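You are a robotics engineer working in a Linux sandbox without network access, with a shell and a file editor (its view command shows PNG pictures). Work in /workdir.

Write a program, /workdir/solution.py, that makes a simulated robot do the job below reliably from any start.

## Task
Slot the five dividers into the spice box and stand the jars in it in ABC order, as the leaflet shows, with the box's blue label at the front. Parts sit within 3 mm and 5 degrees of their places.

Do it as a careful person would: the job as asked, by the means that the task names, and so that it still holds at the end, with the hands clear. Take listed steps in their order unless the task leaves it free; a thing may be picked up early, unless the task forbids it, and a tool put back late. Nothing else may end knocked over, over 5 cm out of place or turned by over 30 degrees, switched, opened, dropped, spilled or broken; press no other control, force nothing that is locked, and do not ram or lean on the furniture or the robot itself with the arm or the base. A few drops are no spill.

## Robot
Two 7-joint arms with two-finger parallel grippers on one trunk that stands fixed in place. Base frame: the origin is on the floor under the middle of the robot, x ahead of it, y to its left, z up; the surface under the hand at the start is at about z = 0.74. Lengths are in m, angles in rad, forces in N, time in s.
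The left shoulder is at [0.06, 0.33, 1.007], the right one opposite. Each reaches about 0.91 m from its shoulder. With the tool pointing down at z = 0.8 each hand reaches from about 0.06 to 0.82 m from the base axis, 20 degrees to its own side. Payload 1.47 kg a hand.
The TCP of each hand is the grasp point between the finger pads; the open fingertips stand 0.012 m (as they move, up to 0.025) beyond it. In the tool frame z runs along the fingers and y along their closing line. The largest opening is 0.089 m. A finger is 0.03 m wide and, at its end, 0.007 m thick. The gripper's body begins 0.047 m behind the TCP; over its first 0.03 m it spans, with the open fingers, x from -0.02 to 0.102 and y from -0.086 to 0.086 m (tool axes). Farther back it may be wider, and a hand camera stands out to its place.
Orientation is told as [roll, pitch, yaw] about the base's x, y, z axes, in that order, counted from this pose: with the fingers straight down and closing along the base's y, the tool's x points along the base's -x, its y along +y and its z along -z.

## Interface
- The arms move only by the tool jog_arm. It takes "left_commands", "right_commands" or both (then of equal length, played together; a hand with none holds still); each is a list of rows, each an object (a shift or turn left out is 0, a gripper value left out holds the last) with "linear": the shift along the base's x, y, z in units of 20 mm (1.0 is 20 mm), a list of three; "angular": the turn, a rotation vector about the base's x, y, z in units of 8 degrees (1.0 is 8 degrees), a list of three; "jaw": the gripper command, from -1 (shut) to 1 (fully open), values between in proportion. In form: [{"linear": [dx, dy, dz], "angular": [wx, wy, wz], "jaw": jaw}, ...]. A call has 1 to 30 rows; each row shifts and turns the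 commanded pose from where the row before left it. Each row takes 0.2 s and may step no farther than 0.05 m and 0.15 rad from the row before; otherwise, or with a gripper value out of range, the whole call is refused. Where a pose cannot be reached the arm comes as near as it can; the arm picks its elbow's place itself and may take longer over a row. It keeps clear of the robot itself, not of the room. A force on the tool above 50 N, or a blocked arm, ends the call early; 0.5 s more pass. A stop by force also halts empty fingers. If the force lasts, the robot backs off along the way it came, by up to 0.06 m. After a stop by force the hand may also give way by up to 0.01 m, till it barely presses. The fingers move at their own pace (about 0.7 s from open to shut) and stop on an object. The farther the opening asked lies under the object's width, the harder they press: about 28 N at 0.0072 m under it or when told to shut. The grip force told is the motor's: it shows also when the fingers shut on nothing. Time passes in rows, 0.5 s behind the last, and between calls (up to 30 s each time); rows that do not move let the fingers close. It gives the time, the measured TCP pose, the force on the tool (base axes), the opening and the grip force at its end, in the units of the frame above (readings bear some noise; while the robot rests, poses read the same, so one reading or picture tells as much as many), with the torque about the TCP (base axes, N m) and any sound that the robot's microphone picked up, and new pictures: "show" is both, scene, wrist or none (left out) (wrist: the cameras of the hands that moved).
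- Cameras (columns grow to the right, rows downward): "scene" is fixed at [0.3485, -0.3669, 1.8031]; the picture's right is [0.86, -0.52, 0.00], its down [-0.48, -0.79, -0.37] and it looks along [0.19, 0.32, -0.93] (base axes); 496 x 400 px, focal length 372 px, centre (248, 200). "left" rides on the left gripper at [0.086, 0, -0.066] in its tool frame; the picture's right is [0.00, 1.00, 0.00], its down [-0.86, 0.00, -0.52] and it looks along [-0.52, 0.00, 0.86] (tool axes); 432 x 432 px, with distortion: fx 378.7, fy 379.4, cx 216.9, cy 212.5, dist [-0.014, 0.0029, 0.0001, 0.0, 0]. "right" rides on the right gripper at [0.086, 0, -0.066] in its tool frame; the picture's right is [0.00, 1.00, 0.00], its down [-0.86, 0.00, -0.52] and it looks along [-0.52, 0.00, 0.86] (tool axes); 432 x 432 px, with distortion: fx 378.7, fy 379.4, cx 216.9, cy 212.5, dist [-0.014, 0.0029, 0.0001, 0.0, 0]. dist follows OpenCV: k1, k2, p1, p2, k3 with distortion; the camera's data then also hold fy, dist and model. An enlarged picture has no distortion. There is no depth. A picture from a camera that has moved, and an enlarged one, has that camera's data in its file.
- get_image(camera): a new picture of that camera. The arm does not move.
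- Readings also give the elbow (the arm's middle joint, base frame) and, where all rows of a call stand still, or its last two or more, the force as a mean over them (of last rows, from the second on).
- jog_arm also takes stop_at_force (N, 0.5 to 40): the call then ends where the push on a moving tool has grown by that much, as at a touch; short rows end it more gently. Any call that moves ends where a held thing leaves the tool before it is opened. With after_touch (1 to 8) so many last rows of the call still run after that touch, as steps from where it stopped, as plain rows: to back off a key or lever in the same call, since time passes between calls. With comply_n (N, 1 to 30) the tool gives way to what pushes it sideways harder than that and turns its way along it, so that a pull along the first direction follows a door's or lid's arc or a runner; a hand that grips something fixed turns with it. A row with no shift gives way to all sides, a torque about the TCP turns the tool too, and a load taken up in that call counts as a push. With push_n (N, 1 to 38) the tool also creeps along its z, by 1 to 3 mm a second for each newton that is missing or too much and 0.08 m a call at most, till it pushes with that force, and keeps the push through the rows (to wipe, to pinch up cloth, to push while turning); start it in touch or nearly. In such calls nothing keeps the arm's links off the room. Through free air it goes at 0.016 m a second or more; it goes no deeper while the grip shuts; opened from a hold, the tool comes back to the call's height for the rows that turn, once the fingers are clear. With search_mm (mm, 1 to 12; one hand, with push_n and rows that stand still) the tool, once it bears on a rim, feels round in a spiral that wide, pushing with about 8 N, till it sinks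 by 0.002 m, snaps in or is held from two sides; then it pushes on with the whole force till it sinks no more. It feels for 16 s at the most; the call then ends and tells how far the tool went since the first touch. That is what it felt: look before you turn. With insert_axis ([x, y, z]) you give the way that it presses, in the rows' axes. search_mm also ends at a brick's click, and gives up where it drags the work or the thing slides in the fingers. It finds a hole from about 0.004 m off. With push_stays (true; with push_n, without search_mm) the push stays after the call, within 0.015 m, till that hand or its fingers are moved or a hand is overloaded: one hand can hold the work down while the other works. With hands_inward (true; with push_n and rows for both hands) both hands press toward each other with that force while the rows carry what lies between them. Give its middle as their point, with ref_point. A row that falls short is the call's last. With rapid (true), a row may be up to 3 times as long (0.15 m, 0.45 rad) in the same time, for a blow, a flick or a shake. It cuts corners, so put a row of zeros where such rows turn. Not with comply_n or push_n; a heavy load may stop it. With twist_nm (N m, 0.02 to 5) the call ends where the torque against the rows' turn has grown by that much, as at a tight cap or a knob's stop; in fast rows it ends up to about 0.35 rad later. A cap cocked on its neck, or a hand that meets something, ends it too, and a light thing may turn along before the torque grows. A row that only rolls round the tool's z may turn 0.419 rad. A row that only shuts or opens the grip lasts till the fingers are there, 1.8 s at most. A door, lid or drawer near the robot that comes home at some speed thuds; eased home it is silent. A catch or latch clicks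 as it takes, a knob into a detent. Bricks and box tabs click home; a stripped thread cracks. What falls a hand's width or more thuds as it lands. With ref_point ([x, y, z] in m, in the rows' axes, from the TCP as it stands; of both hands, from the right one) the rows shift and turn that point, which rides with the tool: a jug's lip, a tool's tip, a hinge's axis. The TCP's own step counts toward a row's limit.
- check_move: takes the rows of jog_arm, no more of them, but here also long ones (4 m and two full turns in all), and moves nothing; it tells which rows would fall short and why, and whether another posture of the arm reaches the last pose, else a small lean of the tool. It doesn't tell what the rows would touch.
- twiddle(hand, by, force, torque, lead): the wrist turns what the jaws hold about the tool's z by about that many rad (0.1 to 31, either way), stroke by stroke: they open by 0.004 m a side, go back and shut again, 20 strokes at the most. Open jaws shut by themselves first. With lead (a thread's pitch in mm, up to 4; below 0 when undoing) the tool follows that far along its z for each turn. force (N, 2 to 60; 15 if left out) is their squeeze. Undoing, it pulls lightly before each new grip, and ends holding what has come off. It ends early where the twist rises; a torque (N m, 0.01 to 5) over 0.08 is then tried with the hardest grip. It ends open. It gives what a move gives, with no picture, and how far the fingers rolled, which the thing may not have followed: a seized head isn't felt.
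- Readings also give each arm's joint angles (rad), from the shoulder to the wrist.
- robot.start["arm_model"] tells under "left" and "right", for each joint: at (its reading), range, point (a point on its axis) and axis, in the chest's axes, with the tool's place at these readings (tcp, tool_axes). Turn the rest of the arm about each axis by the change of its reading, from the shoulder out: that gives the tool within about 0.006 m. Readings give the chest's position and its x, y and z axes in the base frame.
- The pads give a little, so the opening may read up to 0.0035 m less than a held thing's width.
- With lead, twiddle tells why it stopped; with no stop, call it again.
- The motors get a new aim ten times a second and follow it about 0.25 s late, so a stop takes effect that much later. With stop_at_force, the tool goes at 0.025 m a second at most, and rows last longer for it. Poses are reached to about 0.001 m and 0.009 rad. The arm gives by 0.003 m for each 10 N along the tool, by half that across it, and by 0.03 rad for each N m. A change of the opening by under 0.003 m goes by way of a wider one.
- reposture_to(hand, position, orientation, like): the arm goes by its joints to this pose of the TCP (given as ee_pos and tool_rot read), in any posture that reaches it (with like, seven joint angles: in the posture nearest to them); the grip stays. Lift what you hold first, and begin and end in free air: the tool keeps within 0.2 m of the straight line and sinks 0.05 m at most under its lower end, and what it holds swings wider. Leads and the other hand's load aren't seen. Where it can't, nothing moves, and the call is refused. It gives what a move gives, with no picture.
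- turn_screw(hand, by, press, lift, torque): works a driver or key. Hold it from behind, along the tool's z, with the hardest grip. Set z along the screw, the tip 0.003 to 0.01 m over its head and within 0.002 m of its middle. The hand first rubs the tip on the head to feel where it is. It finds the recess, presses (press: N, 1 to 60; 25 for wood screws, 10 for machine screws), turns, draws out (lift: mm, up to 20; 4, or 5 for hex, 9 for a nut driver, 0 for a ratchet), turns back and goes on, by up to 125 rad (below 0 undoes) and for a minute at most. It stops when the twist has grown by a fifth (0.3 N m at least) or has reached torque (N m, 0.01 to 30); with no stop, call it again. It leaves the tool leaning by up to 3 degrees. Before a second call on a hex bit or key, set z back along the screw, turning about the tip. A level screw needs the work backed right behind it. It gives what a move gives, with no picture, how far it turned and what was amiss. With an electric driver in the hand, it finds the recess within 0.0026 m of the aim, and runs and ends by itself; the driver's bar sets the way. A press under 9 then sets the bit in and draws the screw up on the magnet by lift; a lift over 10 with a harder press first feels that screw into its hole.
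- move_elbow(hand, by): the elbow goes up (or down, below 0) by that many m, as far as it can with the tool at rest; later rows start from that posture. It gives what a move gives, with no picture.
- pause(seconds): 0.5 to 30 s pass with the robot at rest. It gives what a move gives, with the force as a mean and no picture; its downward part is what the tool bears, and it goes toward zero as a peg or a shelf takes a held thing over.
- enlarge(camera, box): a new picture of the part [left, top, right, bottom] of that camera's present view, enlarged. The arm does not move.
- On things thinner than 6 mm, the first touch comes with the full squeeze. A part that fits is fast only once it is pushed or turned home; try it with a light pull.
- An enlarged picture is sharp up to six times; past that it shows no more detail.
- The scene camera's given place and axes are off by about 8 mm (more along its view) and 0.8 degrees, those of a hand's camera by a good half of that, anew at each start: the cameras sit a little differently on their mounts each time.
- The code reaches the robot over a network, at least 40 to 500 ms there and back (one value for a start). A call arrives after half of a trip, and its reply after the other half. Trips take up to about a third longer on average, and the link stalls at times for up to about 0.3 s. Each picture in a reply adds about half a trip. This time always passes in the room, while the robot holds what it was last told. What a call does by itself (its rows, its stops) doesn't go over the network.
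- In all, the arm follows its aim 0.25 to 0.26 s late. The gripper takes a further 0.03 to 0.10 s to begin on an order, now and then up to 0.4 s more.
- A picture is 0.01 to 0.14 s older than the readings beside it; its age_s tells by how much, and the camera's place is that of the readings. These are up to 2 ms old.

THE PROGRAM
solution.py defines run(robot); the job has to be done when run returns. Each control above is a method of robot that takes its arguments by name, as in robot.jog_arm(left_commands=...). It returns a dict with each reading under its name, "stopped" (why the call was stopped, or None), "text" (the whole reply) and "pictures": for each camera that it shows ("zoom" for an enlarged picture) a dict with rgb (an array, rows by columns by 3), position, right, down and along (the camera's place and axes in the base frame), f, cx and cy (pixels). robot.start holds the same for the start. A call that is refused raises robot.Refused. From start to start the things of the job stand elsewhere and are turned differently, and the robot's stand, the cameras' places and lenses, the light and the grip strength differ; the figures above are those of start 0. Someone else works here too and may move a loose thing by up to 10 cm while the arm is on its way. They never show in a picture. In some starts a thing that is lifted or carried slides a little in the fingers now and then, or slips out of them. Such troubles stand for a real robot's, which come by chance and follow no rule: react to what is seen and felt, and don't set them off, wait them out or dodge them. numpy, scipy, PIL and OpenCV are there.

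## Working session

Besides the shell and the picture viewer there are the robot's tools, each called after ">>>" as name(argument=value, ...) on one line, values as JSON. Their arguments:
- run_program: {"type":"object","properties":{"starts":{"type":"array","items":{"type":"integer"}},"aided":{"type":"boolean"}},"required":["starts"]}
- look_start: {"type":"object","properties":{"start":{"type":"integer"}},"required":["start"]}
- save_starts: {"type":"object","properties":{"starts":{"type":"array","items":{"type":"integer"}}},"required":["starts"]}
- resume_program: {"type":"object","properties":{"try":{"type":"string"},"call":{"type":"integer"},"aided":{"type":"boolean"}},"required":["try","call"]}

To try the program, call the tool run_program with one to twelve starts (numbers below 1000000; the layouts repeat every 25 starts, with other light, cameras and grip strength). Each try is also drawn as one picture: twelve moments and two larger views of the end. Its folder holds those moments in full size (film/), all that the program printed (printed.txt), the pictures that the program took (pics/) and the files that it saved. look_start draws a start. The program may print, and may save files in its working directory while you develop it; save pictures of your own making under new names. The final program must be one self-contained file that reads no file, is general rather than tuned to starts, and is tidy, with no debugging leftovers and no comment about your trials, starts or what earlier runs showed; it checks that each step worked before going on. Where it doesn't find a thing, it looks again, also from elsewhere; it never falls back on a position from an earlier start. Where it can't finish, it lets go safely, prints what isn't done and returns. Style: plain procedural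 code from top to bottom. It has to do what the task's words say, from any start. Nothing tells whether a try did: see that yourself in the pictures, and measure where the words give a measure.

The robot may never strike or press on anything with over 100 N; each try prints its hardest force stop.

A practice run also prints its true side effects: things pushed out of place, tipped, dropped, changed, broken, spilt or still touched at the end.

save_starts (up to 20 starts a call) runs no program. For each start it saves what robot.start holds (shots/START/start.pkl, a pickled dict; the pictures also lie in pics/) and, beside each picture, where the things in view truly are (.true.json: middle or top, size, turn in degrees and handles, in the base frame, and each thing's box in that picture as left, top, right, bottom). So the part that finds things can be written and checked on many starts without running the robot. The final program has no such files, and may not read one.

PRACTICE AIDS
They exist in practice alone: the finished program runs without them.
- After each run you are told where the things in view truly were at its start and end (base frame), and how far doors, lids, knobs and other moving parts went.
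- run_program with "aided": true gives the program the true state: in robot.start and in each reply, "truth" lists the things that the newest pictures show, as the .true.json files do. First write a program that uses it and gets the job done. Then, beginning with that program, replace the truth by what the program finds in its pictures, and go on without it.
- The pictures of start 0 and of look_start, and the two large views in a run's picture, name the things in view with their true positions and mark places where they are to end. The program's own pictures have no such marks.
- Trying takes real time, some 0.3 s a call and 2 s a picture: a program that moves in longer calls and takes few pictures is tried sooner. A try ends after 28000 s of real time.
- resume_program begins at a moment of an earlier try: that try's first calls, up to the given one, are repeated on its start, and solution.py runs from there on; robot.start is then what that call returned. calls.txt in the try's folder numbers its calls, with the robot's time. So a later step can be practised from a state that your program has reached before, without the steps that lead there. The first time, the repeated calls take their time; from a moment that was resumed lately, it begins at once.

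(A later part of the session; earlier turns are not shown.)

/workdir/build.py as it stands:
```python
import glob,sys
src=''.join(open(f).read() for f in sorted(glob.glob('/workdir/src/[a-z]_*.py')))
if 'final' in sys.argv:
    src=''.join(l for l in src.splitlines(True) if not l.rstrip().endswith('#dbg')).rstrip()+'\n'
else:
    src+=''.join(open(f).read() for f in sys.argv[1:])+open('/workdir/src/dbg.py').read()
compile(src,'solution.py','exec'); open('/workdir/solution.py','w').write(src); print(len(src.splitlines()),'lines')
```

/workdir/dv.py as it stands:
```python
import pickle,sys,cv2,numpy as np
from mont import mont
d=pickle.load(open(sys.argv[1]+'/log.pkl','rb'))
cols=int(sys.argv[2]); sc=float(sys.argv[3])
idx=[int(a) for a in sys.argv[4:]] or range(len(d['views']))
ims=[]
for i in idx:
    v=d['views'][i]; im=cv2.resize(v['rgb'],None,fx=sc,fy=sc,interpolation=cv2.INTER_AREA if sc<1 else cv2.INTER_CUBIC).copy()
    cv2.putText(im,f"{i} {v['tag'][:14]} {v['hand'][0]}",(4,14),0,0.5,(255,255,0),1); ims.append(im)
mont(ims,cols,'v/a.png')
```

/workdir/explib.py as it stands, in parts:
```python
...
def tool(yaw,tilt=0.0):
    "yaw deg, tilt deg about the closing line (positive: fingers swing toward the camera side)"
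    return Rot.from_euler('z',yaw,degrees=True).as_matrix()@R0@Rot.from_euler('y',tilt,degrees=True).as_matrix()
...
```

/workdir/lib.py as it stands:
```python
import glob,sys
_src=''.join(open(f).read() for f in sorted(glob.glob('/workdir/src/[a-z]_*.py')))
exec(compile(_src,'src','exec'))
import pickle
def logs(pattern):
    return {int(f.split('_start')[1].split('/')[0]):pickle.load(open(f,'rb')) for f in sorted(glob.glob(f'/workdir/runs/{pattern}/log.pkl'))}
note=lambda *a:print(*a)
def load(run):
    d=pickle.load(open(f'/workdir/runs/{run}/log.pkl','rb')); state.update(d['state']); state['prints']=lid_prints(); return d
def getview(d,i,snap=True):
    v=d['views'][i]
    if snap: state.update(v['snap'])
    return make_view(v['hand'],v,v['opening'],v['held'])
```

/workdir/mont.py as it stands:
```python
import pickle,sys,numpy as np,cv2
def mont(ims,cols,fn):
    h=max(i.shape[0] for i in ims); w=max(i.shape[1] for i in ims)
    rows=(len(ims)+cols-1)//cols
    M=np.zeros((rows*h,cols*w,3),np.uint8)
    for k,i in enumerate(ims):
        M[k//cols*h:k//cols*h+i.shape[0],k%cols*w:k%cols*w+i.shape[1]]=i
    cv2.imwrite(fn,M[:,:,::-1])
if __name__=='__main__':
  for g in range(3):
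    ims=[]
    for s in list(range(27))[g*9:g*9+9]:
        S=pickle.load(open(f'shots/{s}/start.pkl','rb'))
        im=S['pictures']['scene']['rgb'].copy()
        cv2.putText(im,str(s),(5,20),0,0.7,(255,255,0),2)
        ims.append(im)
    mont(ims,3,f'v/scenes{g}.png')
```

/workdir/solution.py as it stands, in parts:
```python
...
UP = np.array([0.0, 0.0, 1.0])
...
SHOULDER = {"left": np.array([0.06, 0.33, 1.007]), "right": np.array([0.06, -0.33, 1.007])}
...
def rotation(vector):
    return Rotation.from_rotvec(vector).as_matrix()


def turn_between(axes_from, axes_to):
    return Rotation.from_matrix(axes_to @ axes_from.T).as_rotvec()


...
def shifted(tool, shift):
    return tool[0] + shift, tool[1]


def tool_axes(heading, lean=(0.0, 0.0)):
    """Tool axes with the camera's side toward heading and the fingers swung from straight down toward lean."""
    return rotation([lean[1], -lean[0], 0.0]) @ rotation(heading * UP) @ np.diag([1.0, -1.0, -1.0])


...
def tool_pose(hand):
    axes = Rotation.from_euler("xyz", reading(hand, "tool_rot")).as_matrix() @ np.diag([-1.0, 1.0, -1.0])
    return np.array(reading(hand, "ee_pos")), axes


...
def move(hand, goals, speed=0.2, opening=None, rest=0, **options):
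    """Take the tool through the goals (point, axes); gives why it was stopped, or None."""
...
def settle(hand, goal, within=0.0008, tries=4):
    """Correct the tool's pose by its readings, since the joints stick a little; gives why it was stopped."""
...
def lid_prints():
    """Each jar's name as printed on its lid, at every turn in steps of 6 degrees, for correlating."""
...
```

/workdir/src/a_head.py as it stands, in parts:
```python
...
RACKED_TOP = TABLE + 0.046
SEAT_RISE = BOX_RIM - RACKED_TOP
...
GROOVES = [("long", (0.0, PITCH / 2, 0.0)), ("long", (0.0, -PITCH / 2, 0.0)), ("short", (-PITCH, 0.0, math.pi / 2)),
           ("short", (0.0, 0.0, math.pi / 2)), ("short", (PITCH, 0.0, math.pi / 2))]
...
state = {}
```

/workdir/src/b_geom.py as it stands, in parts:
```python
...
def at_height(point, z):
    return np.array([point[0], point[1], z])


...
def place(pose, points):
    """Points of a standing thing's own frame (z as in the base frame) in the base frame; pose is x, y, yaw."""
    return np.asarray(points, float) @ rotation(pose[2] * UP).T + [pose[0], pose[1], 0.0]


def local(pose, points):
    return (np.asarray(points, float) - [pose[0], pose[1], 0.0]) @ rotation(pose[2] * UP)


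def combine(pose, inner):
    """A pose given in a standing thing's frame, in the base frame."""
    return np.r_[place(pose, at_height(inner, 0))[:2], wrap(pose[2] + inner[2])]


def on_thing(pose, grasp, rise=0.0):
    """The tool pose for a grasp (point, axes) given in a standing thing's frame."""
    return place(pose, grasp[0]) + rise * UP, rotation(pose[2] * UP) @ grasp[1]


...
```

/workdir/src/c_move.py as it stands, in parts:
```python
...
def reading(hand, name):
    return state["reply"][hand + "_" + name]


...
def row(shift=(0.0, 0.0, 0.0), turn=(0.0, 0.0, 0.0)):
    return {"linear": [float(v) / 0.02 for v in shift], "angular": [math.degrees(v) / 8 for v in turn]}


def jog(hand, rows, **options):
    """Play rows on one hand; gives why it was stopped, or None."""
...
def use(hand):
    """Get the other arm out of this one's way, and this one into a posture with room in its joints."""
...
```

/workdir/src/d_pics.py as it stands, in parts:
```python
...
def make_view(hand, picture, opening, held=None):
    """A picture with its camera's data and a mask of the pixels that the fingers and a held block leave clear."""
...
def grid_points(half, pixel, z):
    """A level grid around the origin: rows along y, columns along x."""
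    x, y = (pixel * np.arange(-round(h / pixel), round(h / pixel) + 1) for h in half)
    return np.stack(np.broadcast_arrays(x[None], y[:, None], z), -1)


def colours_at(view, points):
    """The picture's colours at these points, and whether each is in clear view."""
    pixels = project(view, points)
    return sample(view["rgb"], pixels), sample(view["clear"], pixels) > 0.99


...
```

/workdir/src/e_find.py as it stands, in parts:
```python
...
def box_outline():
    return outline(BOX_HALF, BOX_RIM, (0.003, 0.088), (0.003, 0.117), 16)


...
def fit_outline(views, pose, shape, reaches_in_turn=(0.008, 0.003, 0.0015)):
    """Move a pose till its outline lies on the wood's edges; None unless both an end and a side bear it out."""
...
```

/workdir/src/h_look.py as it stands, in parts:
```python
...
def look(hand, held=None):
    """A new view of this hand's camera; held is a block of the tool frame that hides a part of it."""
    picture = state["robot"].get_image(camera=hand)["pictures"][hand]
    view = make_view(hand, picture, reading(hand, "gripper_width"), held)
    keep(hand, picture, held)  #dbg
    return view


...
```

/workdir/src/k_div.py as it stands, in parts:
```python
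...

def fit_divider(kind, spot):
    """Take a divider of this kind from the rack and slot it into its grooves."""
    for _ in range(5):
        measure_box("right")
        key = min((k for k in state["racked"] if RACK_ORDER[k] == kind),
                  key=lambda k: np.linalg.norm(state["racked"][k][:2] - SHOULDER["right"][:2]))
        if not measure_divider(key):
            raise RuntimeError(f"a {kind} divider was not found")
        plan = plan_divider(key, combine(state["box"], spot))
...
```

View /workdir/v/a.png

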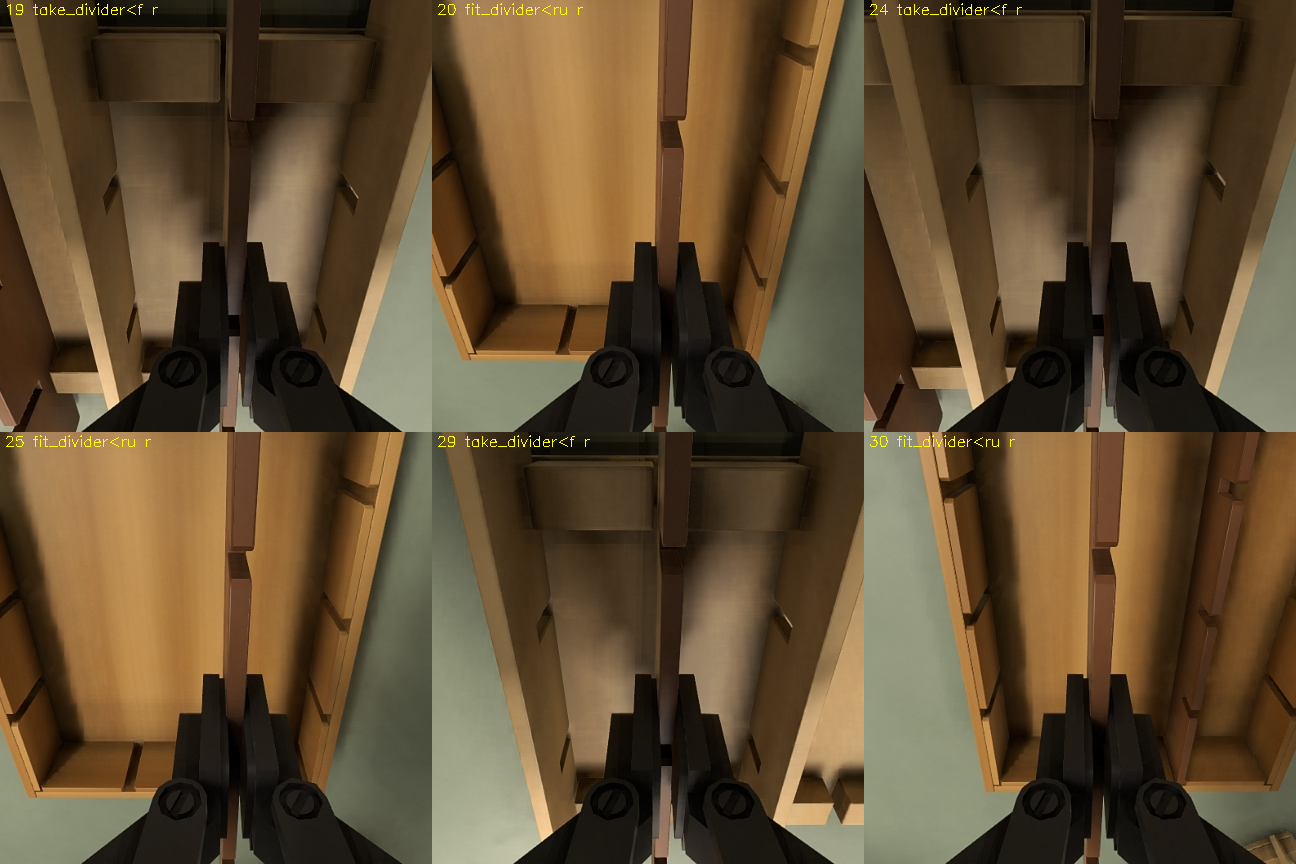

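```bash
cd /workdir && cat > t12.py <<'E'
from lib import *
import re
np.set_printoptions(suppress=True,linewidth=200,precision=1)
from mont import mont
ims=[]
for s in (118,100,106,104):
    d=load(f'017_start{s}')
    notes=open(f'runs/017_start{s}/notes.txt').read().splitlines()
    for i,v in enumerate(d['views']):
        if not v['tag'].startswith('fit_divider'): continue
        view=getview(d,i); tool=v['tool']
        kind='long' if len(state['fitted'])<2 else 'short'
        # strip of the divider's top in the tool frame
        g=grid_points((0.05,0.008),0.0001,0.004)+[0.045,0,0]
        rgb,_=colours_at(view,tool[0]+g@tool[1].T)
        im=np.clip(rgb*1.5,0,255).astype(np.uint8).copy()
        for x in (0.029,0.058,0.0875): cv2.line(im,(int((x+0.005)/0.0001),0),(int((x+0.005)/0.0001),25),(255,255,0),2)
        for y in (55,105): cv2.line(im,(0,y),(40,y),(0,255,255),1); cv2.line(im,(960,y),(1000,y),(0,255,255),1)
        first=[l for l in notes if f' v{i+1}] lowered' in l][0]
        res=first.split('lowered')[1].split(']')[0]
        mask=make_view(v['hand'],v,v['opening'],(np.array([-0.12,-0.003,0.0]),np.array([0.12,0.003,0.044])))
        p=fit_outline([mask],state['box'],box_outline(),(0.003,0.0015))
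        print(s,i,kind,res,None if p is None else (1000*((at_height(p,0)-at_height(state['box'],0))@tool[1])[:2],round(1000*(p[2]-state['box'][2]),1)))
        cv2.putText(im,f'{s} {i} {res}',(60,30),0,0.9,(255,255,255),2)
        ims.append(cv2.resize(im,None,fx=0.6,fy=0.6,interpolation=cv2.INTER_AREA))
mont(ims[:30],2,'v/a.png')
E
python t12.py
```

```text
118 20 long  0.0 0.0 [ 0.2  1.  37.6 None
118 25 long  0.0 0.0 [-0.1  0.2 43.9 None
118 30 long  0.0 0.0 [-1.2 -1.1 41.  None
118 35 long  0.0 0.0 [ 0.9 -0.2 41.9 None
118 40 long  0.0 0.0 [ 1.1 -0.5 42.7 None
118 45 long  0.0 0.0 [-0.4  0.3 41.2 None
118 50 long  0.0 0.0 [-0.2 -0.2 42.3 None
100 19 long  0.0 0.0 [ 0.7  0.2 21.3 None
100 24 long  0.0 0.0 [-0.2  0.5 37.9 None
100 29 long  0.0 0.0 [ 0.2  0.4 42.1 None
100 34 long  0.0 0.0 [-1.4 -0.  44.4 None
100 39 long  0.0 0.0 [ 1.1  0.3 42.6 None
100 44 long  0.0 0.0 [0.6 0.9 6.2 None
100 49 short  0.0 0.0 [ 0.1  1.2 26.6 None
100 54 short  0.0 0.0 [-0.4 -0.7 11.3 None
100 59 short  0.0 0.0 [-0.1  0.1 25.1 None
100 64 short  0.0 0.0 [ 0.  -0.2 25.9 None
100 69 short  0.0 0.0 [-0.3 -0.3  8.1 None
106 24 long  0.0 0.0 [ 0.2 -0.8  6.2 None
106 29 long  0.0 0.0 [0.1 0.4 6.2 None
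106 34 short  0.0 0.0 [0.2 0.4 5.9 None
106 39 short  0.0 0.0 [-0.1  0.4  6.7 None
106 44 short  0.0 0.0 [0.2 0.2 6.3 None
104 25 long  0.0 0.0 [ 0.1 -0.1 40.2 None
104 30 long  0.0 0.0 [0.7 0.8 6.4 None
104 35 long  0.0 0.0 [ 0.2  0.7 40.4 None
104 40 short  0.0 0.0 [1.4 0.6 5.6 None
104 45 short  0.0 0.0 [-0.3 -0.1 42.  None
104 50 short  0.0 0.0 [ 0.3  0.3 34.  None
```

View /workdir/v/a.png

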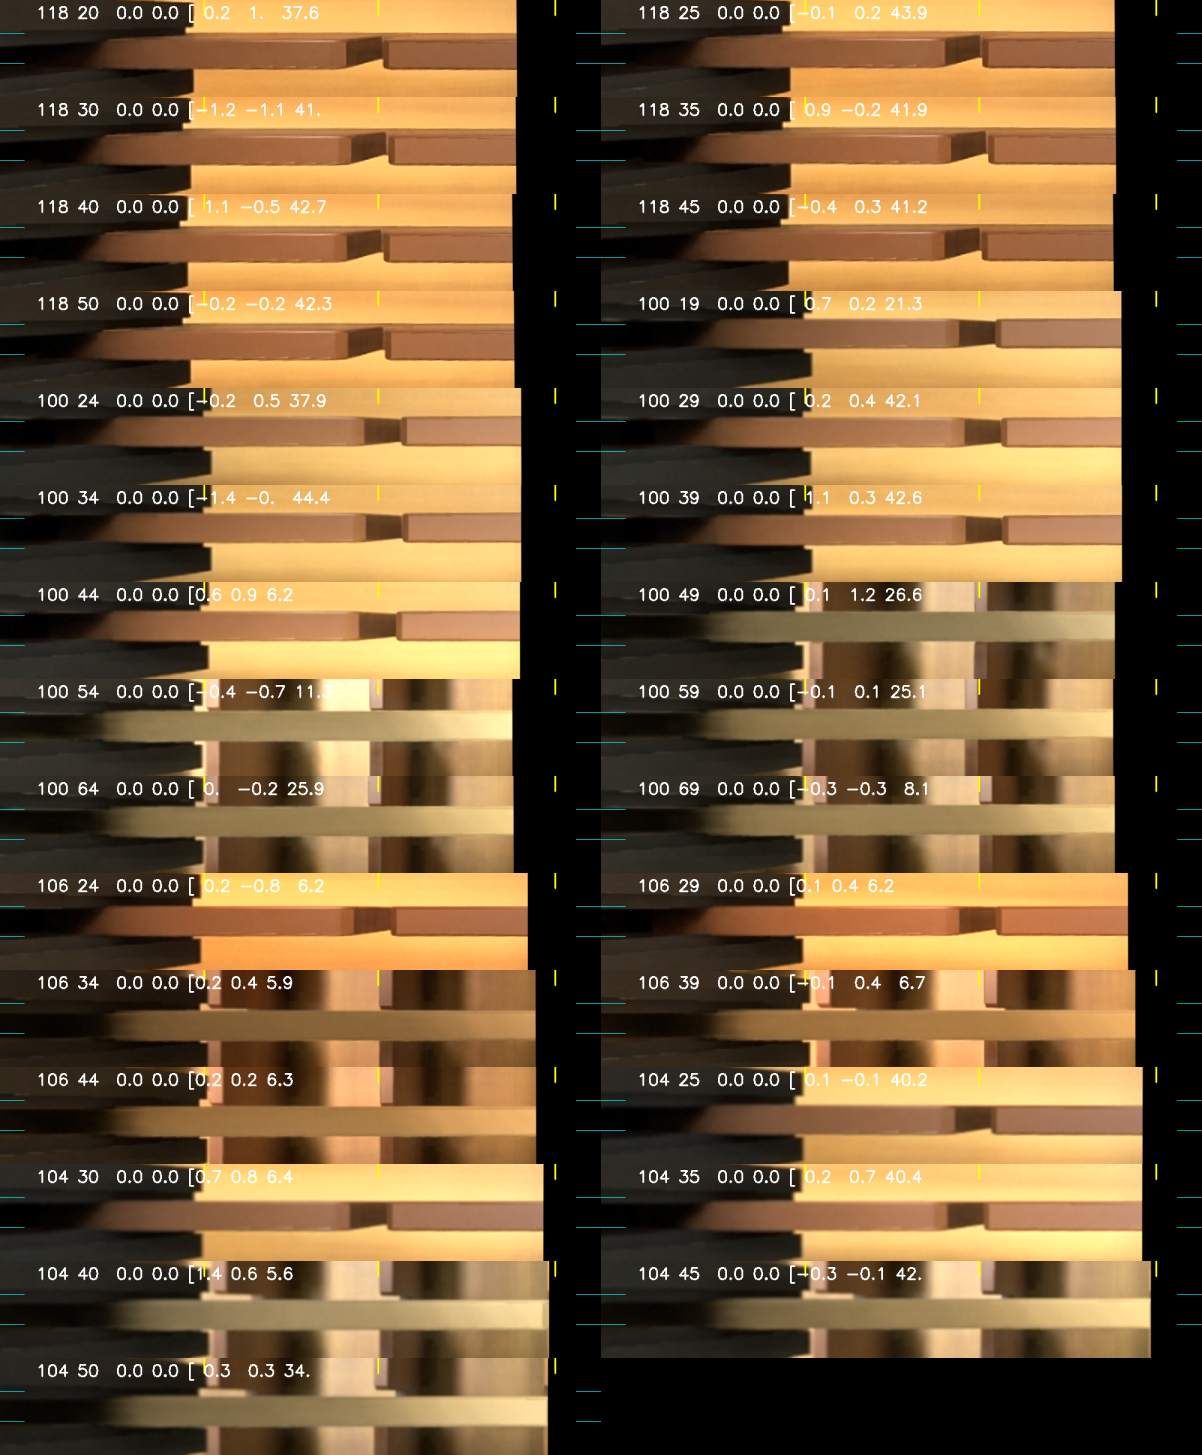

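```bash
cd /workdir && sed -n 155,166p runs/017_start118/calls.txt | cut -c1-160; head -c 600 e6.py; python - <<'E'
import pickle,numpy as np
np.set_printoptions(suppress=True,linewidth=200,precision=4)
d=pickle.load(open('/workdir/runs/017_start118/log.pkl','rb'))
for i in range(154,164):
    n,k,o=d['calls'][i]; print(i+1,n,len(k.get('right_commands',[])),o.get('right_ee_pos'),o.get('right_gripper_width'))
# forces when dragging the box
for i,(n,k,o) in enumerate(d['calls'][:46]):
    if n=='jog_arm' and o['right_gripper_width']<0.015: print(i,len(k.get('right_commands',[])),o['right_wrist_force'],o['right_ft_torque'])
print(d['calls'][167][2]['text'][:700])
E
```

```text
155 349.5 s jog_arm
156 350.8 s jog_arm
157 352.2 s jog_arm
158 352.7 s get_image
159 356.1 s jog_arm
160 361.4 s jog_arm
161 361.9 s get_image
162 364.4 s jog_arm
163 365.7 s jog_arm
164 367.1 s jog_arm
165 368.4 s jog_arm
166 369.8 s jog_arm
def run(robot):
    upd(robot.start)
    goto(robot,'left',[0.42,0.3,1.05],tool(90))
    R=Rot.from_euler('x',-59,degrees=True).as_matrix()
    goto(robot,'left',[0.42,0.3,1.05],tool(170))
    goto(robot,'left',[0.42,0.3,1.05],tool(250))
    goto(robot,'left',[0.45,0.22,1.03],R@tool(270)); brief('left')
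    goto(robot,'right',[0.45,-0.1,0.93],tool(-90)); brief('right')
    for w in (0.089,0.05,0.005):
        jaw(robot,'right',w); upd(robot.pause(seconds=1)); snap(robot,'left','h%d'%(w*1000))
    goto(robot,'right',[0.45,-0.1,0.93],tool(-180)); brief('right')
    for w in (0.005,0.05):
       155 jog_arm 10 [0.655, -0.3784, 0.7898] 0.0277
156 jog_arm 2 [0.6555, -0.3772, 0.7902] 0.0277
157 jog_arm 1 [0.6554, -0.3772, 0.7901] 0.0046
158 get_image 0 None None
159 jog_arm 11 [0.6563, -0.3773, 0.8766] 0.0046
160 jog_arm 22 [0.473, -0.0367, 0.8763] 0.0046
161 get_image 0 None None
162 jog_arm 6 [0.4731, -0.0371, 0.8431] 0.0046
163 jog_arm 2 [0.4733, -0.0383, 0.842] 0.0046
164 jog_arm 2 [0.4723, -0.0384, 0.8421] 0.0046
37 1 [-1.1, 0.0, 0.4] [0.03, 0.04, -0.04]
38 10 [1.9, -2.4, 1.0] [-0.33, -0.01, -0.29]
time_s: 373.3
left_ee_pos: [0.3015, 0.551, 1.0489]
left_tool_rot: [0.002, -0.002, -2.438]
left_wrist_force: [-0.3, 0.6, -0.6]
left_ft_torque: [-0.01, 0.0, -0.02]
left_gripper_width: 0.0888
left_grip_force: 0.1
left_joint angles: [0.709, -1.101, -0.845, 2.213, -0.747, 1.773, 0.754]
left_elbow: [-0.1025, 0.5195, 1.1731]
right_ee_pos: [0.474, -0.0392, 0.8311]
right_tool_rot: [0.0, -0.002, -1.581]
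right_wrist_force: [0.7, -0.2, -0.7]
right_ft_torque: [0.03, 0.01, 0.0]
right_gripper_width: 0.0049
right_grip_force: 26.0
right_joint angles: [-0.492, 0.78, 1.267, 2.012, -0.881, 1.058, -0.356]
right_elbow: [0.2732, -0.3877, 1.2026]
right joints allow a turn about the tool's z of: [3.84, -2.793]
chest
```

```bash
cd /workdir && cat > mkexp.py <<'E'
"""python mkexp.py RUN VIEW body.py : solution.py = debug build + state of that view's snapshot + body's exp()"""
import sys,pickle,base64,subprocess,zlib
d=pickle.load(open(f'/workdir/runs/{sys.argv[1]}/log.pkl','rb'))
snap=dict(d['views'][int(sys.argv[2])]['snap']); snap.pop('dbg',None)
for k in ('heights','surface'): snap[k]=d['state'][k]
blob=base64.b64encode(zlib.compress(pickle.dumps(snap))).decode()
open('/tmp/exp_tail.py','w').write(f'''
import pickle,base64,zlib
def restore(robot):
    state.clear(); state.update(pickle.loads(zlib.decompress(base64.b64decode("{blob}"))))
    state.update(robot=robot,reply=robot.start,prints=lid_prints())
    if "left_ee_pos" not in robot.start: state["reply"]=robot.pause(seconds=0.5)
    state["aim"]={{h:tool_pose(h) for h in SHOULDER}}
'''+open(sys.argv[3]).read()+'''
def run(robot):
    restore(robot); exp()
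''')
subprocess.run(['python','build.py','/tmp/exp_tail.py'],cwd='/workdir')
E
cat > x1.py <<'E'
def err(goal):
    p,a=tool_pose('right'); return np.r_[1000*(p-goal[0]),np.degrees(turn_between(goal[1],a))].round(2)
def exp():
    h='right'
    base=(np.array([0.473,-0.039,0.85]),tool_axes(math.pi/2))
    for thr in (0.5,0.8,1.0,1.3):
        n=0
        for k in range(5):
            move(h,[shifted(base,0.012*UP)],0.06,rest=1)
            n+=bool(move(h,[base],0.02,stop_at_force=thr))
        print('thr',thr,'false stops',n)
    rng=np.random.default_rng(0)
    for mode in ('settle','steps','slant'):
        E=[]
        for k in range(8):
            g=shifted(base,np.r_[rng.uniform(-0.03,0.03,2),0])
            move(h,[(g[0]+np.r_[rng.uniform(-0.02,0.02,2),0.03],g[1])],0.1,rest=1)
            if mode=='settle':
                move(h,[shifted(g,0.006*UP)],0.06,rest=1); settle(h,shifted(g,0.006*UP),0.0005,5)
                move(h,[g],0.02,rest=1)
            else:
                for z in (0.024,0.016,0.010,0.005,0.0):
                    state['aim'][h]=tool_pose(h)
                    s=max(z-0.005,0)*(mode=='slant')
                    move(h,[(g[0]+[0,0.3*s,z],rotation(-1.0*s*UP)@g[1])],0.03,rest=1)
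                    if k==0: print('   ',z,err(g))
            E.append(err(g))
        print(mode); print(np.array(E)); print('rms',np.sqrt((np.array(E)**2).mean(0)).round(2))
E
python mkexp.py 017_start118 30 x1.py
```

```text
1424 lines
```

>>> resume_program(try="017_start118", call=160)

```text
start 118: the program ran to its end; ended at 689 s after 193 calls; force stops 0; side effects: sp long0 is still touched; picture: runs/018_start118/film.png
truly, at the start (base frame, m): spice box middle [0.565, -0.071, 0.766], turned -98.0 degrees; long divider middle [0.656, -0.377, 0.766], turned -56.0 degrees; long divider middle [0.59, -0.421, 0.766], turned -56.0 degrees; short divider middle [0.556, -0.444, 0.766], turned -56.0 degrees; short divider middle [0.623, -0.399, 0.766], turned -56.0 degrees; short divider middle [0.689, -0.354, 0.766], turned -56.0 degrees; anise jar middle [0.635, 0.277, 0.779], turned -92.0 degrees; basil jar middle [0.803, 0.204, 0.779], turned -76.0 degrees; dill jar middle [0.627, 0.132, 0.779], turned -102.0 degrees; fennel jar middle [0.736, 0.373, 0.779], turned -85.0 degrees; ginger jar middle [0.537, 0.127, 0.779], turned -100.0 degrees; mace jar middle [0.588, 0.348, 0.779], turned -85.0 degrees; pepper jar middle [0.74, 0.031, 0.779], turned 66.0 degrees; salt jar middle [0.72, 0.149, 0.779], turned -125.0 degrees; thyme jar middle [0.606, 0.211, 0.779], turned -73.0 degrees; turmeric jar middle [0.731, 0.279, 0.779], turned -115.0 degrees
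truly, at the end (base frame, m): spice box middle [0.502, -0.036, 0.766], turned -91.0 degrees; long divider middle [0.444, -0.017, 0.826], turned 90.0 degrees; long divider middle [0.532, -0.037, 0.772], turned 89.0 degrees; short divider middle [0.623, -0.399, 0.766], turned -56.0 degrees; short divider middle [0.689, -0.354, 0.766], turned -56.0 degrees; anise jar middle [0.635, 0.277, 0.779], turned -92.0 degrees; basil jar middle [0.803, 0.204, 0.779], turned -76.0 degrees; chilli jar middle [0.436, 0.299, 0.779], turned -78.0 degrees; dill jar middle [0.627, 0.132, 0.779], turned -102.0 degrees; fennel jar middle [0.736, 0.373, 0.779], turned -85.0 degrees; ginger jar middle [0.537, 0.127, 0.779], turned -100.0 degrees; mace jar middle [0.588, 0.348, 0.779], turned -85.0 degrees; nutmeg jar middle [0.476, 0.224, 0.779], turned -41.0 degrees; pepper jar middle [0.74, 0.031, 0.779], turned 66.0 degrees; salt jar middle [0.72, 0.149, 0.779], turned -125.0 degrees; thyme jar middle [0.606, 0.211, 0.779], turned -73.0 degrees
thr 0.5 false stops 0
thr 0.8 false stops 0
thr 1.0 false stops 0
thr 1.3 false stops 0
settle
[[-0.12  0.01 -0.4   0.    0.    0.1 ]
 [ 0.3  -0.37  0.3  -0.11 -0.    0.1 ]
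 [-0.02 -0.2  -0.3   0.4   0.17  0.1 ]
 [-1.14 -0.02 -0.6  -0.11 -0.    0.1 ]
 [ 0.11  0.41  0.    0.    0.    0.1 ]
 [-0.1   0.24 -0.5  -0.29  0.12 -0.18]
 [-0.52  0.18  0.7  -0.17  0.11  0.33]
 [-0.83 -0.03  0.4   0.   -0.11  0.1 ]]
rms [0.55 0.23 0.45 0.19 0.09 0.16]
    0.024 [ 0.69  0.01 24.    0.   -0.11  0.1 ]
    0.016 [ 0.69  0.61 16.2   0.   -0.11  0.1 ]
    0.01 [-0.11 -0.29 10.    0.   -0.11  0.1 ]
    0.005 [-0.11  0.71  4.5  -0.11  0.4  -0.41]
    0.0 [-0.01 -0.09  0.6   0.   -0.11  0.1 ]
steps
[[-0.01 -0.09  0.6   0.   -0.11  0.1 ]
 [-0.15  0.23  0.2   0.17  0.29 -0.18]
 [ 0.51  0.59 -0.1  -0.23 -0.23  0.33]
 [-0.6  -0.72 -0.6  -0.11 -0.    0.1 ]
 [-0.04  0.54  1.    0.    0.   -0.13]
 [ 0.81 -0.21  1.4   0.    0.   -0.07]
 [ 0.08 -0.28  0.   -0.   -0.11 -0.18]
 [ 0.13  0.49 -0.7   0.    0.   -0.07]]
rms [0.41 0.44 0.73 0.11 0.14 0.17]
    0.024 [-0.62  5.68 24.7  -0.   -0.11 -0.99]
    0.016 [ 0.08  3.98 15.9  -0.   -0.11 -0.99]
    0.01 [ 0.68  1.08  9.6   0.29  0.57 -0.12]
    0.005 [-0.32 -0.32  5.4   0.    0.   -0.07]
    0.0 [ 0.08 -0.02 -0.3   0.    0.   -0.07]
slant
[[ 0.08 -0.02 -0.3   0.    0.   -0.07]
 [-0.31 -0.13 -0.3   0.   -0.17  0.5 ]
 [-0.32  0.02 -0.1   0.    0.   -0.01]
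 [-0.11 -1.21 -1.3  -0.   -0.11 -0.13]
 [ 0.14  0.05  0.1   0.29  0.23 -0.01]
 [ 0.42  0.53 -0.4  -0.23 -0.11 -0.01]
 [-0.4   0.36 -0.3  -0.23 -0.17 -0.01]
 [ 0.22  0.18 -0.1  -0.11 -0.29 -0.01]]
rms [0.28 0.49 0.52 0.16 0.17 0.18]
```

```bash
cd /workdir && cat > x1.py <<'E'
def exp():
    h='right'
    goal=combine(combine(state['box'],GROOVES[1][1]),(0,0,math.pi))
    grasp=(RACKED_TOP+0.004)*UP,tool_axes(0)
    look(h)
    rng=np.random.default_rng(1)
    offs=[(a,c) for a in (-1.5,-0.5,0.5,1.5,2.5) for c in (-2,-1,0,1,2)]*2
    rng.shuffle(offs)
    for a,c in offs:
        tool=on_thing(combine(goal,(a/1000,c/1000,0)),grasp,SEAT_RISE)
        move(h,[shifted(tool,0.044*UP)],0.04,rest=1); settle(h,shifted(tool,0.044*UP),0.001,1)
        s=move(h,[shifted(tool,0.035*UP)],0.01,stop_at_force=0.7)
        p,ax=tool_pose(h)
        print('R',a,c,(1000*(local(goal,p)-grasp[0]-SEAT_RISE*UP)).round(1).tolist(),np.degrees(turn_between(tool[1],ax)).round(2).tolist(),int(bool(s)),reading(h,'wrist_force'),reading(h,'ft_torque'))
        move(h,[(at_height(p,tool[0][2]+0.044),tool[1])],0.04)
    look(h)
E
python mkexp.py 017_start118 30 x1.py
```

```text
1412 lines
```

>>> resume_program(try="017_start118", call=160)

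```text
start 118: the program ran to its end; ended at 634 s after 177 calls; force stops 0; side effects: sp long0 is still touched; picture: runs/019_start118/film.png
truly, at the start (base frame, m): spice box middle [0.565, -0.071, 0.766], turned -98.0 degrees; long divider middle [0.656, -0.377, 0.766], turned -56.0 degrees; long divider middle [0.59, -0.421, 0.766], turned -56.0 degrees; short divider middle [0.556, -0.444, 0.766], turned -56.0 degrees; short divider middle [0.623, -0.399, 0.766], turned -56.0 degrees; short divider middle [0.689, -0.354, 0.766], turned -56.0 degrees; anise jar middle [0.635, 0.277, 0.779], turned -92.0 degrees; basil jar middle [0.803, 0.204, 0.779], turned -76.0 degrees; dill jar middle [0.627, 0.132, 0.779], turned -102.0 degrees; fennel jar middle [0.736, 0.373, 0.779], turned -85.0 degrees; ginger jar middle [0.537, 0.127, 0.779], turned -100.0 degrees; mace jar middle [0.588, 0.348, 0.779], turned -85.0 degrees; pepper jar middle [0.74, 0.031, 0.779], turned 66.0 degrees; salt jar middle [0.72, 0.149, 0.779], turned -125.0 degrees; thyme jar middle [0.606, 0.211, 0.779], turned -73.0 degrees; turmeric jar middle [0.731, 0.279, 0.779], turned -115.0 degrees
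truly, at the end (base frame, m): spice box middle [0.502, -0.036, 0.766], turned -91.0 degrees; long divider middle [0.472, -0.037, 0.816], turned 89.0 degrees; long divider middle [0.532, -0.037, 0.772], turned 89.0 degrees; short divider middle [0.623, -0.399, 0.766], turned -56.0 degrees; short divider middle [0.689, -0.354, 0.766], turned -56.0 degrees; anise jar middle [0.635, 0.277, 0.779], turned -92.0 degrees; basil jar middle [0.803, 0.204, 0.779], turned -76.0 degrees; chilli jar middle [0.436, 0.299, 0.779], turned -78.0 degrees; dill jar middle [0.627, 0.132, 0.779], turned -102.0 degrees; fennel jar middle [0.736, 0.373, 0.779], turned -85.0 degrees; ginger jar middle [0.537, 0.127, 0.779], turned -100.0 degrees; mace jar middle [0.588, 0.348, 0.779], turned -85.0 degrees; nutmeg jar middle [0.476, 0.224, 0.779], turned -41.0 degrees; pepper jar middle [0.74, 0.031, 0.779], turned 66.0 degrees; salt jar middle [0.72, 0.149, 0.779], turned -125.0 degrees; thyme jar middle [0.606, 0.211, 0.779], turned -73.0 degrees
.5 2 [2.0, 2.6, 39.5] [-0.0, -0.11, -0.14] 1 [-0.3, -0.9, -0.3] [0.03, -0.04, -0.08]
R 2.5 0 [2.1, 0.4, 37.2] [-0.0, -0.11, 0.26] 1 [0.6, 0.1, -0.2] [0.01, 0.01, -0.05]
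R -1.5 2 [-2.8, 1.8, 40.3] [0.4, 0.11, -0.26] 1 [-0.6, 0.7, -0.1] [-0.07, 0.01, 0.03]
R -0.5 -1 [0.2, -0.4, 38.9] [-0.12, -0.11, 0.26] 1 [-0.1, 0.9, 0.4] [-0.02, -0.01, 0.01]
R 2.5 -1 [2.2, -0.4, 35.2] [0.23, -0.0, -0.09] 0 [-0.3, -0.5, -0.8] [0.03, 0.03, -0.02]
R 1.5 2 [1.0, 2.7, 39.9] [0.23, -0.0, -0.09] 1 [0.4, -1.2, -0.1] [0.02, -0.01, -0.02]
R -1.5 -1 [-2.2, -1.1, 39.9] [0.17, 0.11, -0.03] 1 [-0.6, -0.2, 0.3] [-0.08, -0.01, -0.01]
R 0.5 -1 [1.6, -1.3, 38.3] [-0.17, -0.11, 0.03] 1 [-0.2, -0.8, -0.8] [-0.03, 0.02, 0.02]
R 0.5 2 [0.1, 1.9, 39.2] [0.11, -0.0, -0.03] 1 [0.2, -1.0, -0.1] [0.0, 0.01, 0.0]
R 0.5 2 [0.3, 2.3, 40.0] [0.11, -0.0, -0.03] 1 [0.8, -0.9, -0.2] [-0.03, -0.01, -0.03]
R -1.5 2 [-1.9, 1.4, 39.1] [0.11, -0.0, -0.03] 1 [0.0, 0.4, -0.8] [-0.02, 0.0, -0.01]
R 1.5 0 [1.2, -1.1, 37.0] [-0.29, 0.12, 0.26] 1 [0.2, 0.1, -0.3] [0.0, 0.01, -0.03]
R 1.5 -2 [1.7, -0.9, 39.7] [-0.23, 0.12, -0.14] 1 [-0.5, 0.6, -0.3] [-0.01, -0.01, -0.01]
R 1.5 1 [2.2, 0.4, 34.7] [0.23, -0.23, 0.14] 0 [0.9, -0.2, -0.3] [0.02, -0.04, -0.02]
R -1.5 -1 [-2.7, -1.4, 38.7] [-0.11, 0.29, 0.14] 1 [0.6, 0.0, -0.4] [-0.1, -0.01, 0.0]
R 2.5 -2 [2.0, -2.8, 41.4] [0.11, -0.23, 0.14] 1 [0.6, -0.6, -0.8] [0.02, 0.05, 0.02]
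R -0.5 2 [-1.0, 2.2, 38.6] [0.11, -0.12, -0.37] 1 [0.2, 0.7, 0.2] [-0.03, -0.01, 0.01]
R -1.5 0 [-0.5, -0.3, 38.9] [0.11, -0.12, 0.14] 1 [-1.2, -0.6, 0.4] [0.0, 0.0, 0.02]
R 0.5 0 [1.1, 0.7, 38.8] [0.11, -0.17, 0.14] 1 [0.8, 0.2, -0.7] [0.02, -0.05, 0.0]
R 0.5 -2 [1.2, -2.3, 41.6] [0.17, -0.12, -0.37] 1 [-0.2, -0.1, 0.1] [0.03, 0.02, 0.03]
R 0.5 -1 [0.8, -0.6, 37.7] [0.11, -0.12, 0.14] 1 [-0.4, 0.8, 0.6] [-0.01, -0.01, 0.01]
R -0.5 -2 [-1.1, -2.5, 40.5] [-0.11, 0.4, -0.37] 1 [-0.2, -0.5, -0.8] [0.01, 0.0, -0.01]
R -0.5 1 [-1.1, 1.1, 37.8] [-0.0, -0.11, 0.14] 1 [0.6, 0.2, -0.2] [-0.07, 0.0, -0.02]
R -0.5 0 [0.3, 0.6, 37.7] [0.11, -0.12, 0.03] 1 [1.0, -0.1, 0.2] [-0.05, 0.0, 0.01]
R 1.5 -1 [1.2, -1.2, 38.3] [0.11, -0.12, 0.14] 1 [0.1, -0.6, 0.1] [-0.04, -0.01, 0.05]
R 2.5 -1 [3.1, -1.5, 40.7] [0.11, -0.12, -0.37] 1 [-0.1, -0.3, -0.6] [0.03, 0.0, 0.02]
R 1.5 1 [1.6, 1.2, 39.9] [-0.4, 0.01, -0.09] 1 [1.6, 0.1, 0.2] [-0.01, -0.04, -0.04]
R 0.5 1 [1.3, 0.9, 36.6] [-0.0, -0.17, -0.37] 1 [0.6, 1.3, -0.2] [0.05, 0.0, 0.01]
R 0.5 1 [0.3, 0.3, 37.7] [-0.0, -0.11, 0.14] 1 [0.3, 0.5, 0.7] [-0.03, 0.02, -0.02]
```

```bash
cd /workdir && cat > pl1.py <<'E'
import sys,re,numpy as np
import matplotlib; matplotlib.use('Agg'); import matplotlib.pyplot as P
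R=[eval('['+re.sub(r'(?<=[\d\]]) (?=[-\d\[])',',',l[2:].replace(', ',',').strip())+']') for l in open(sys.argv[1]) if l.startswith('R ')]
P.figure(figsize=(7,6))
for r in R:
    x,y,z=r[2]; P.scatter(x,y,c='g' if not r[4] else 'r'); P.text(x,y,f'{z:.0f}',fontsize=9)
P.grid(); P.xlabel('along'); P.ylabel('across'); P.savefig('v/a.png',dpi=80)
E
python pl1.py runs/019_start118/printed.txt || grep -c R runs/019_start118/printed.txt; python dv.py runs/019_start118 2 1; cp v/a.png v/b.png; python pl1.py runs/019_start118/printed.txt
```

```text
50Traceback (most recent call last):
  File "/workdir/pl1.py", line 2, in <module>
    import matplotlib; matplotlib.use('Agg'); import matplotlib.pyplot as P
    ^^^^^^^^^^^^^^^^^
ModuleNotFoundError: No module named 'matplotlib'
Traceback (most recent call last):
  File "/workdir/pl1.py", line 2, in <module>
    import matplotlib; matplotlib.use('Agg'); import matplotlib.pyplot as P
    ^^^^^^^^^^^^^^^^^
ModuleNotFoundError: No module named 'matplotlib'
```

```bash
cd /workdir && cat > pl1.py <<'E'
import sys,re,numpy as np,cv2
R=[eval('['+re.sub(r'(?<=[\d\]]) (?=[-\d\[])',',',l[2:].replace(', ',',').strip())+']') for l in open(sys.argv[1]) if l.startswith('R ')]
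im=np.full((560,640,3),255,np.uint8)
for k in range(-4,5):
    cv2.line(im,(320+80*k,0),(320+80*k,560),(200,200,200) if k else (0,0,0)); cv2.line(im,(0,280+80*k),(640,280+80*k),(200,200,200) if k else (0,0,0))
for r in R:
    x,y,z=r[2]; p=(int(320+80*x),int(280-80*y)); cv2.circle(im,p,5,(0,0,255) if r[4] else (0,160,0),-1); cv2.putText(im,f'{z:.1f}',(p[0]+6,p[1]),0,0.45,(0,0,0))
b=cv2.imread('v/b.png'); b=cv2.resize(b,None,fx=560/b.shape[0],fy=560/b.shape[0])
cv2.imwrite('v/a.png',np.hstack([im,b]))
E
python pl1.py runs/019_start118/printed.txt
```

```text
(no output)
```

View /workdir/v/a.png

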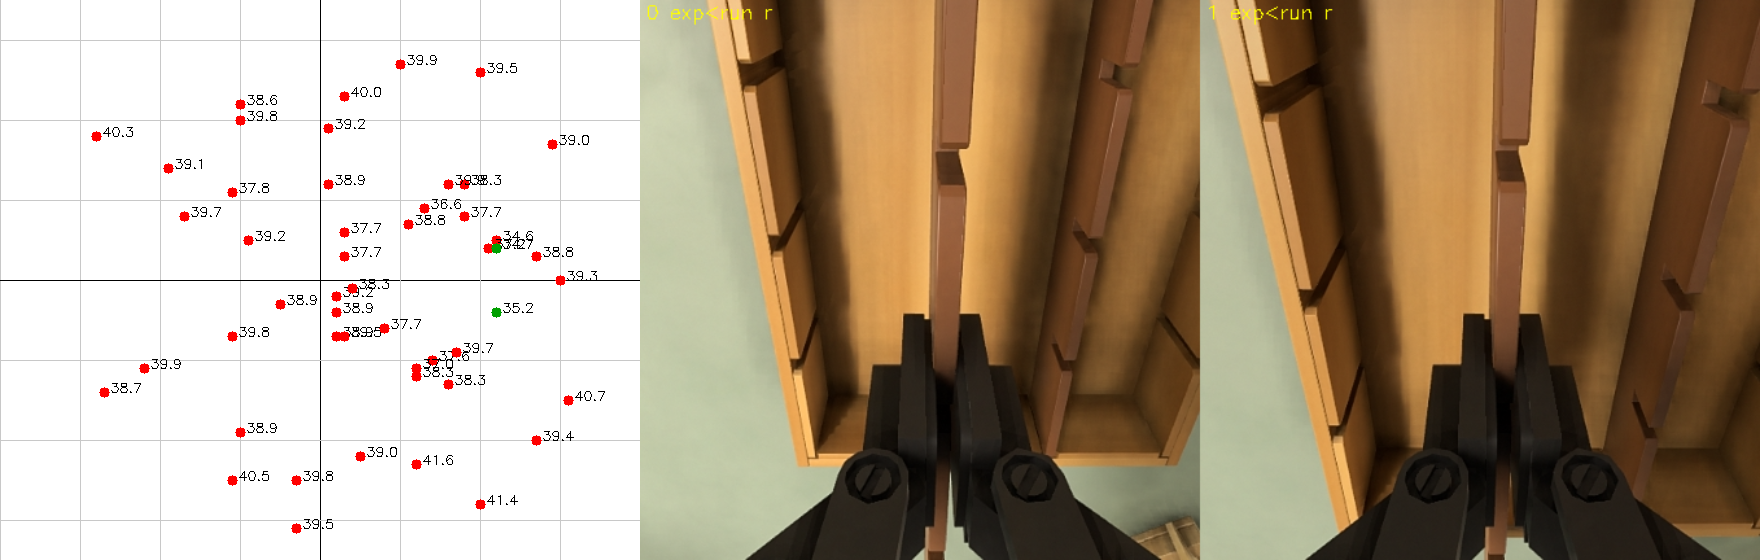

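```bash
cd /workdir && cat > x1.py <<'E'
def exp():
    h='right'
    goal=combine(combine(state['box'],GROOVES[1][1]),(0,0,math.pi))
    grasp=(RACKED_TOP+0.004)*UP,tool_axes(0)
    look(h)
    def rel():
        p,ax=tool_pose(h); return (1000*(local(goal,p)-grasp[0]-SEAT_RISE*UP)).round(1)
    centre=np.array([0.0022,0.0])
    for off in [(-2.2,0),(2,0.5),(-1,-1),(0,1.3),(-2.5,0.8),(1.5,-0.8)]:
        c=centre+np.array(off)/1000
        tool=on_thing(combine(goal,(*c,0)),grasp,SEAT_RISE)
        move(h,[shifted(tool,0.044*UP)],0.04,rest=1); settle(h,shifted(tool,0.044*UP),0.001,1)
        s=move(h,[shifted(tool,0.035*UP)],0.01,stop_at_force=0.6)
        print('off',off,'touch',rel())
        for across in (0,0.001,-0.001,0.0):
            t=np.arange(31)/30
            path=np.c_[0.003*np.interp(t,[0,.25,.75,1],[0,1,-1,0]),across*np.minimum(1,10*np.minimum(t,1-t)),0*t]
            rows=[row(d) for d in np.diff(place((0,0,goal[2]),path),axis=0)]
            t0=state['reply']['time_s']
            s=jog(h,rows,push_n=1.0)
            print('   ',across,rel(),reading(h,'wrist_force'),reading(h,'ft_torque'),round(state['reply']['time_s']-t0,1),s)
            if rel()[2]<3: break
        if rel()[2]<30: centre=rel()[:2]/1000
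        state['aim'][h]=tool_pose(h)
        move(h,[(at_height(tool_pose(h)[0],tool[0][2]+0.046),tool[1])],0.04,rest=1)
        look(h)
    print(state['reply']['text'][-300:])
E
python mkexp.py 017_start118 30 x1.py
```

```text
1423 lines
```

>>> resume_program(try="017_start118", call=160)

```text
start 118: the program ran to its end; ended at 573 s after 51 calls; force stops 0; side effects: sp long0 is still touched; picture: runs/020_start118/film.png
truly, at the start (base frame, m): spice box middle [0.565, -0.071, 0.766], turned -98.0 degrees; long divider middle [0.656, -0.377, 0.766], turned -56.0 degrees; long divider middle [0.59, -0.421, 0.766], turned -56.0 degrees; short divider middle [0.556, -0.444, 0.766], turned -56.0 degrees; short divider middle [0.623, -0.399, 0.766], turned -56.0 degrees; short divider middle [0.689, -0.354, 0.766], turned -56.0 degrees; anise jar middle [0.635, 0.277, 0.779], turned -92.0 degrees; basil jar middle [0.803, 0.204, 0.779], turned -76.0 degrees; dill jar middle [0.627, 0.132, 0.779], turned -102.0 degrees; fennel jar middle [0.736, 0.373, 0.779], turned -85.0 degrees; ginger jar middle [0.537, 0.127, 0.779], turned -100.0 degrees; mace jar middle [0.588, 0.348, 0.779], turned -85.0 degrees; pepper jar middle [0.74, 0.031, 0.779], turned 66.0 degrees; salt jar middle [0.72, 0.149, 0.779], turned -125.0 degrees; thyme jar middle [0.606, 0.211, 0.779], turned -73.0 degrees; turmeric jar middle [0.731, 0.279, 0.779], turned -115.0 degrees
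truly, at the end (base frame, m): spice box middle [0.502, -0.037, 0.766], turned -91.0 degrees; long divider middle [0.473, -0.037, 0.817], turned 89.0 degrees; long divider middle [0.531, -0.038, 0.772], turned 89.0 degrees; short divider middle [0.689, -0.354, 0.766], turned -56.0 degrees; anise jar middle [0.635, 0.277, 0.779], turned -92.0 degrees; basil jar middle [0.803, 0.204, 0.779], turned -76.0 degrees; chilli jar middle [0.436, 0.299, 0.779], turned -78.0 degrees; dill jar middle [0.627, 0.132, 0.779], turned -102.0 degrees; fennel jar middle [0.736, 0.373, 0.779], turned -85.0 degrees; ginger jar middle [0.537, 0.127, 0.779], turned -100.0 degrees; mace jar middle [0.588, 0.348, 0.779], turned -85.0 degrees; nutmeg jar middle [0.476, 0.224, 0.779], turned -41.0 degrees; pepper jar middle [0.74, 0.031, 0.779], turned 66.0 degrees; salt jar middle [0.72, 0.149, 0.779], turned -125.0 degrees; thyme jar middle [0.606, 0.211, 0.779], turned -73.0 degrees; turmeric jar middle [0.731, 0.279, 0.779], turned -115.0 degrees
off (-2.2, 0) touch [-0.7 -0.1 39.7]
    0 [-0.5 -0.2 35.9] [-0.4, 2.9, 1.0] [0.0, 0.02, -0.06] 6.9 None
    0.001 [-1.5 -0.2 30.1] [0.7, -1.2, 0.1] [0.03, 0.04, 0.01] 6.9 None
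    -0.001 [-1.  -0.1 25.8] [-0.3, 0.5, 0.0] [0.02, 0.0, -0.02] 7.0 None
    0.0 [-1.   0.1 19.7] [0.2, 0.0, -1.1] [0.0, 0.01, -0.01] 7.0 None
off (2, 0.5) touch [ 2.5  1.1 40. ]
    0 [-0.2  0.4 36.1] [0.0, -3.0, -0.6] [-0.11, 0.0, 0.0] 7.0 None
    0.001 [ 2.1  0.7 31.7] [-0.1, 0.1, -0.6] [0.02, -0.01, -0.01] 6.9 None
    -0.001 [ 1.7  0.5 27. ] [0.2, 0.0, 0.1] [-0.01, 0.0, -0.01] 7.0 None
    0.0 [ 1.9  0.1 20.8] [0.4, 1.2, 0.2] [0.06, 0.01, 0.01] 7.0 None
off (-1, -1) touch [ 1.1 -0.8 38.9]
    0 [ 0.6 -0.4 37.7] [0.0, 0.5, -0.9] [0.03, 0.02, -0.03] 7.0 None
    0.001 [ 0.7 -0.1 30.5] [-2.2, 0.8, 0.5] [0.0, 0.11, -0.01] 7.0 None
    -0.001 [ 0.5 -0.8 27.9] [-0.7, -0.1, -0.9] [-0.01, 0.02, 0.05] 6.9 None
    0.0 [ 0.8 -0.5 23.2] [0.5, -1.2, 0.1] [0.0, 0.0, 0.01] 6.9 None
off (0, 1.3) touch [-0.   0.2 34. ]
    0 [ 0.4  0.3 29.5] [0.1, -0.4, -0.9] [-0.01, 0.0, 0.0] 7.0 None
    0.001 [ 0.9  0.2 24.8] [-0.1, -0.3, 0.0] [-0.01, 0.0, -0.02] 7.0 None
    -0.001 [ 0.4 -0.7 18.6] [-0.7, 0.4, -0.8] [0.01, -0.02, 0.02] 7.0 None
    0.0 [ 0.5  0.1 13.5] [-0.8, -0.3, -0.2] [-0.07, 0.01, -0.01] 6.9 None
off (-2.5, 0.8) touch [-1.   0.3 39.3]
    0 [-1.7  0.8 34.6] [0.2, 0.5, -1.1] [0.02, -0.01, 0.01] 7.0 None
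    0.001 [-1.6  0.8 29.7] [0.6, -0.3, -0.3] [-0.01, -0.01, 0.04] 7.0 None
    -0.001 [-1.5  0.9 24.5] [0.8, -0.5, -0.3] [0.03, -0.01, 0.05] 6.9 None
    0.0 [-1.6  0.6 19.3] [0.3, 0.2, -0.6] [-0.01, -0.02, 0.0] 7.0 None
off (1.5, -0.8) touch [ 0.7 -0.6 38.9]
    0 [ 0.2 -0.2 33.9] [-0.2, -3.3, -0.6] [0.0, 0.02, 0.02] 7.0 None
    0.001 [ 0.6 -0.  30. ] [-0.5, 0.4, -1.0] [0.03, -0.03, 0.03] 6.9 None
    -0.001 [ 1.  -0.4 26.2] [-0.3, -1.0, -0.4] [0.01, -0.02, -0.01] 7.1 None
    0.0 [ 0.8  0.3 19.5] [-0.6, 0.1, -0.2] [0.01, 0.02, 0.02] 6.9 None
049
right_grip_force: 26.5
right_joint angles: [-0.44, 0.656, 1.19, 2.012, -0.74, 1.0, -0.436]
right_elbow: [0.2548, -0.368, 1.2288]
right joints allow a turn about the tool's z of: [3.84, -2.793]
chest position: [-0.0001, -0.0, 1.0071]
chest axes: [[1.0, 0.0, 0.0], [0.0, 1.0, 0.0], [0.0, 0.0, 1.0]]
```

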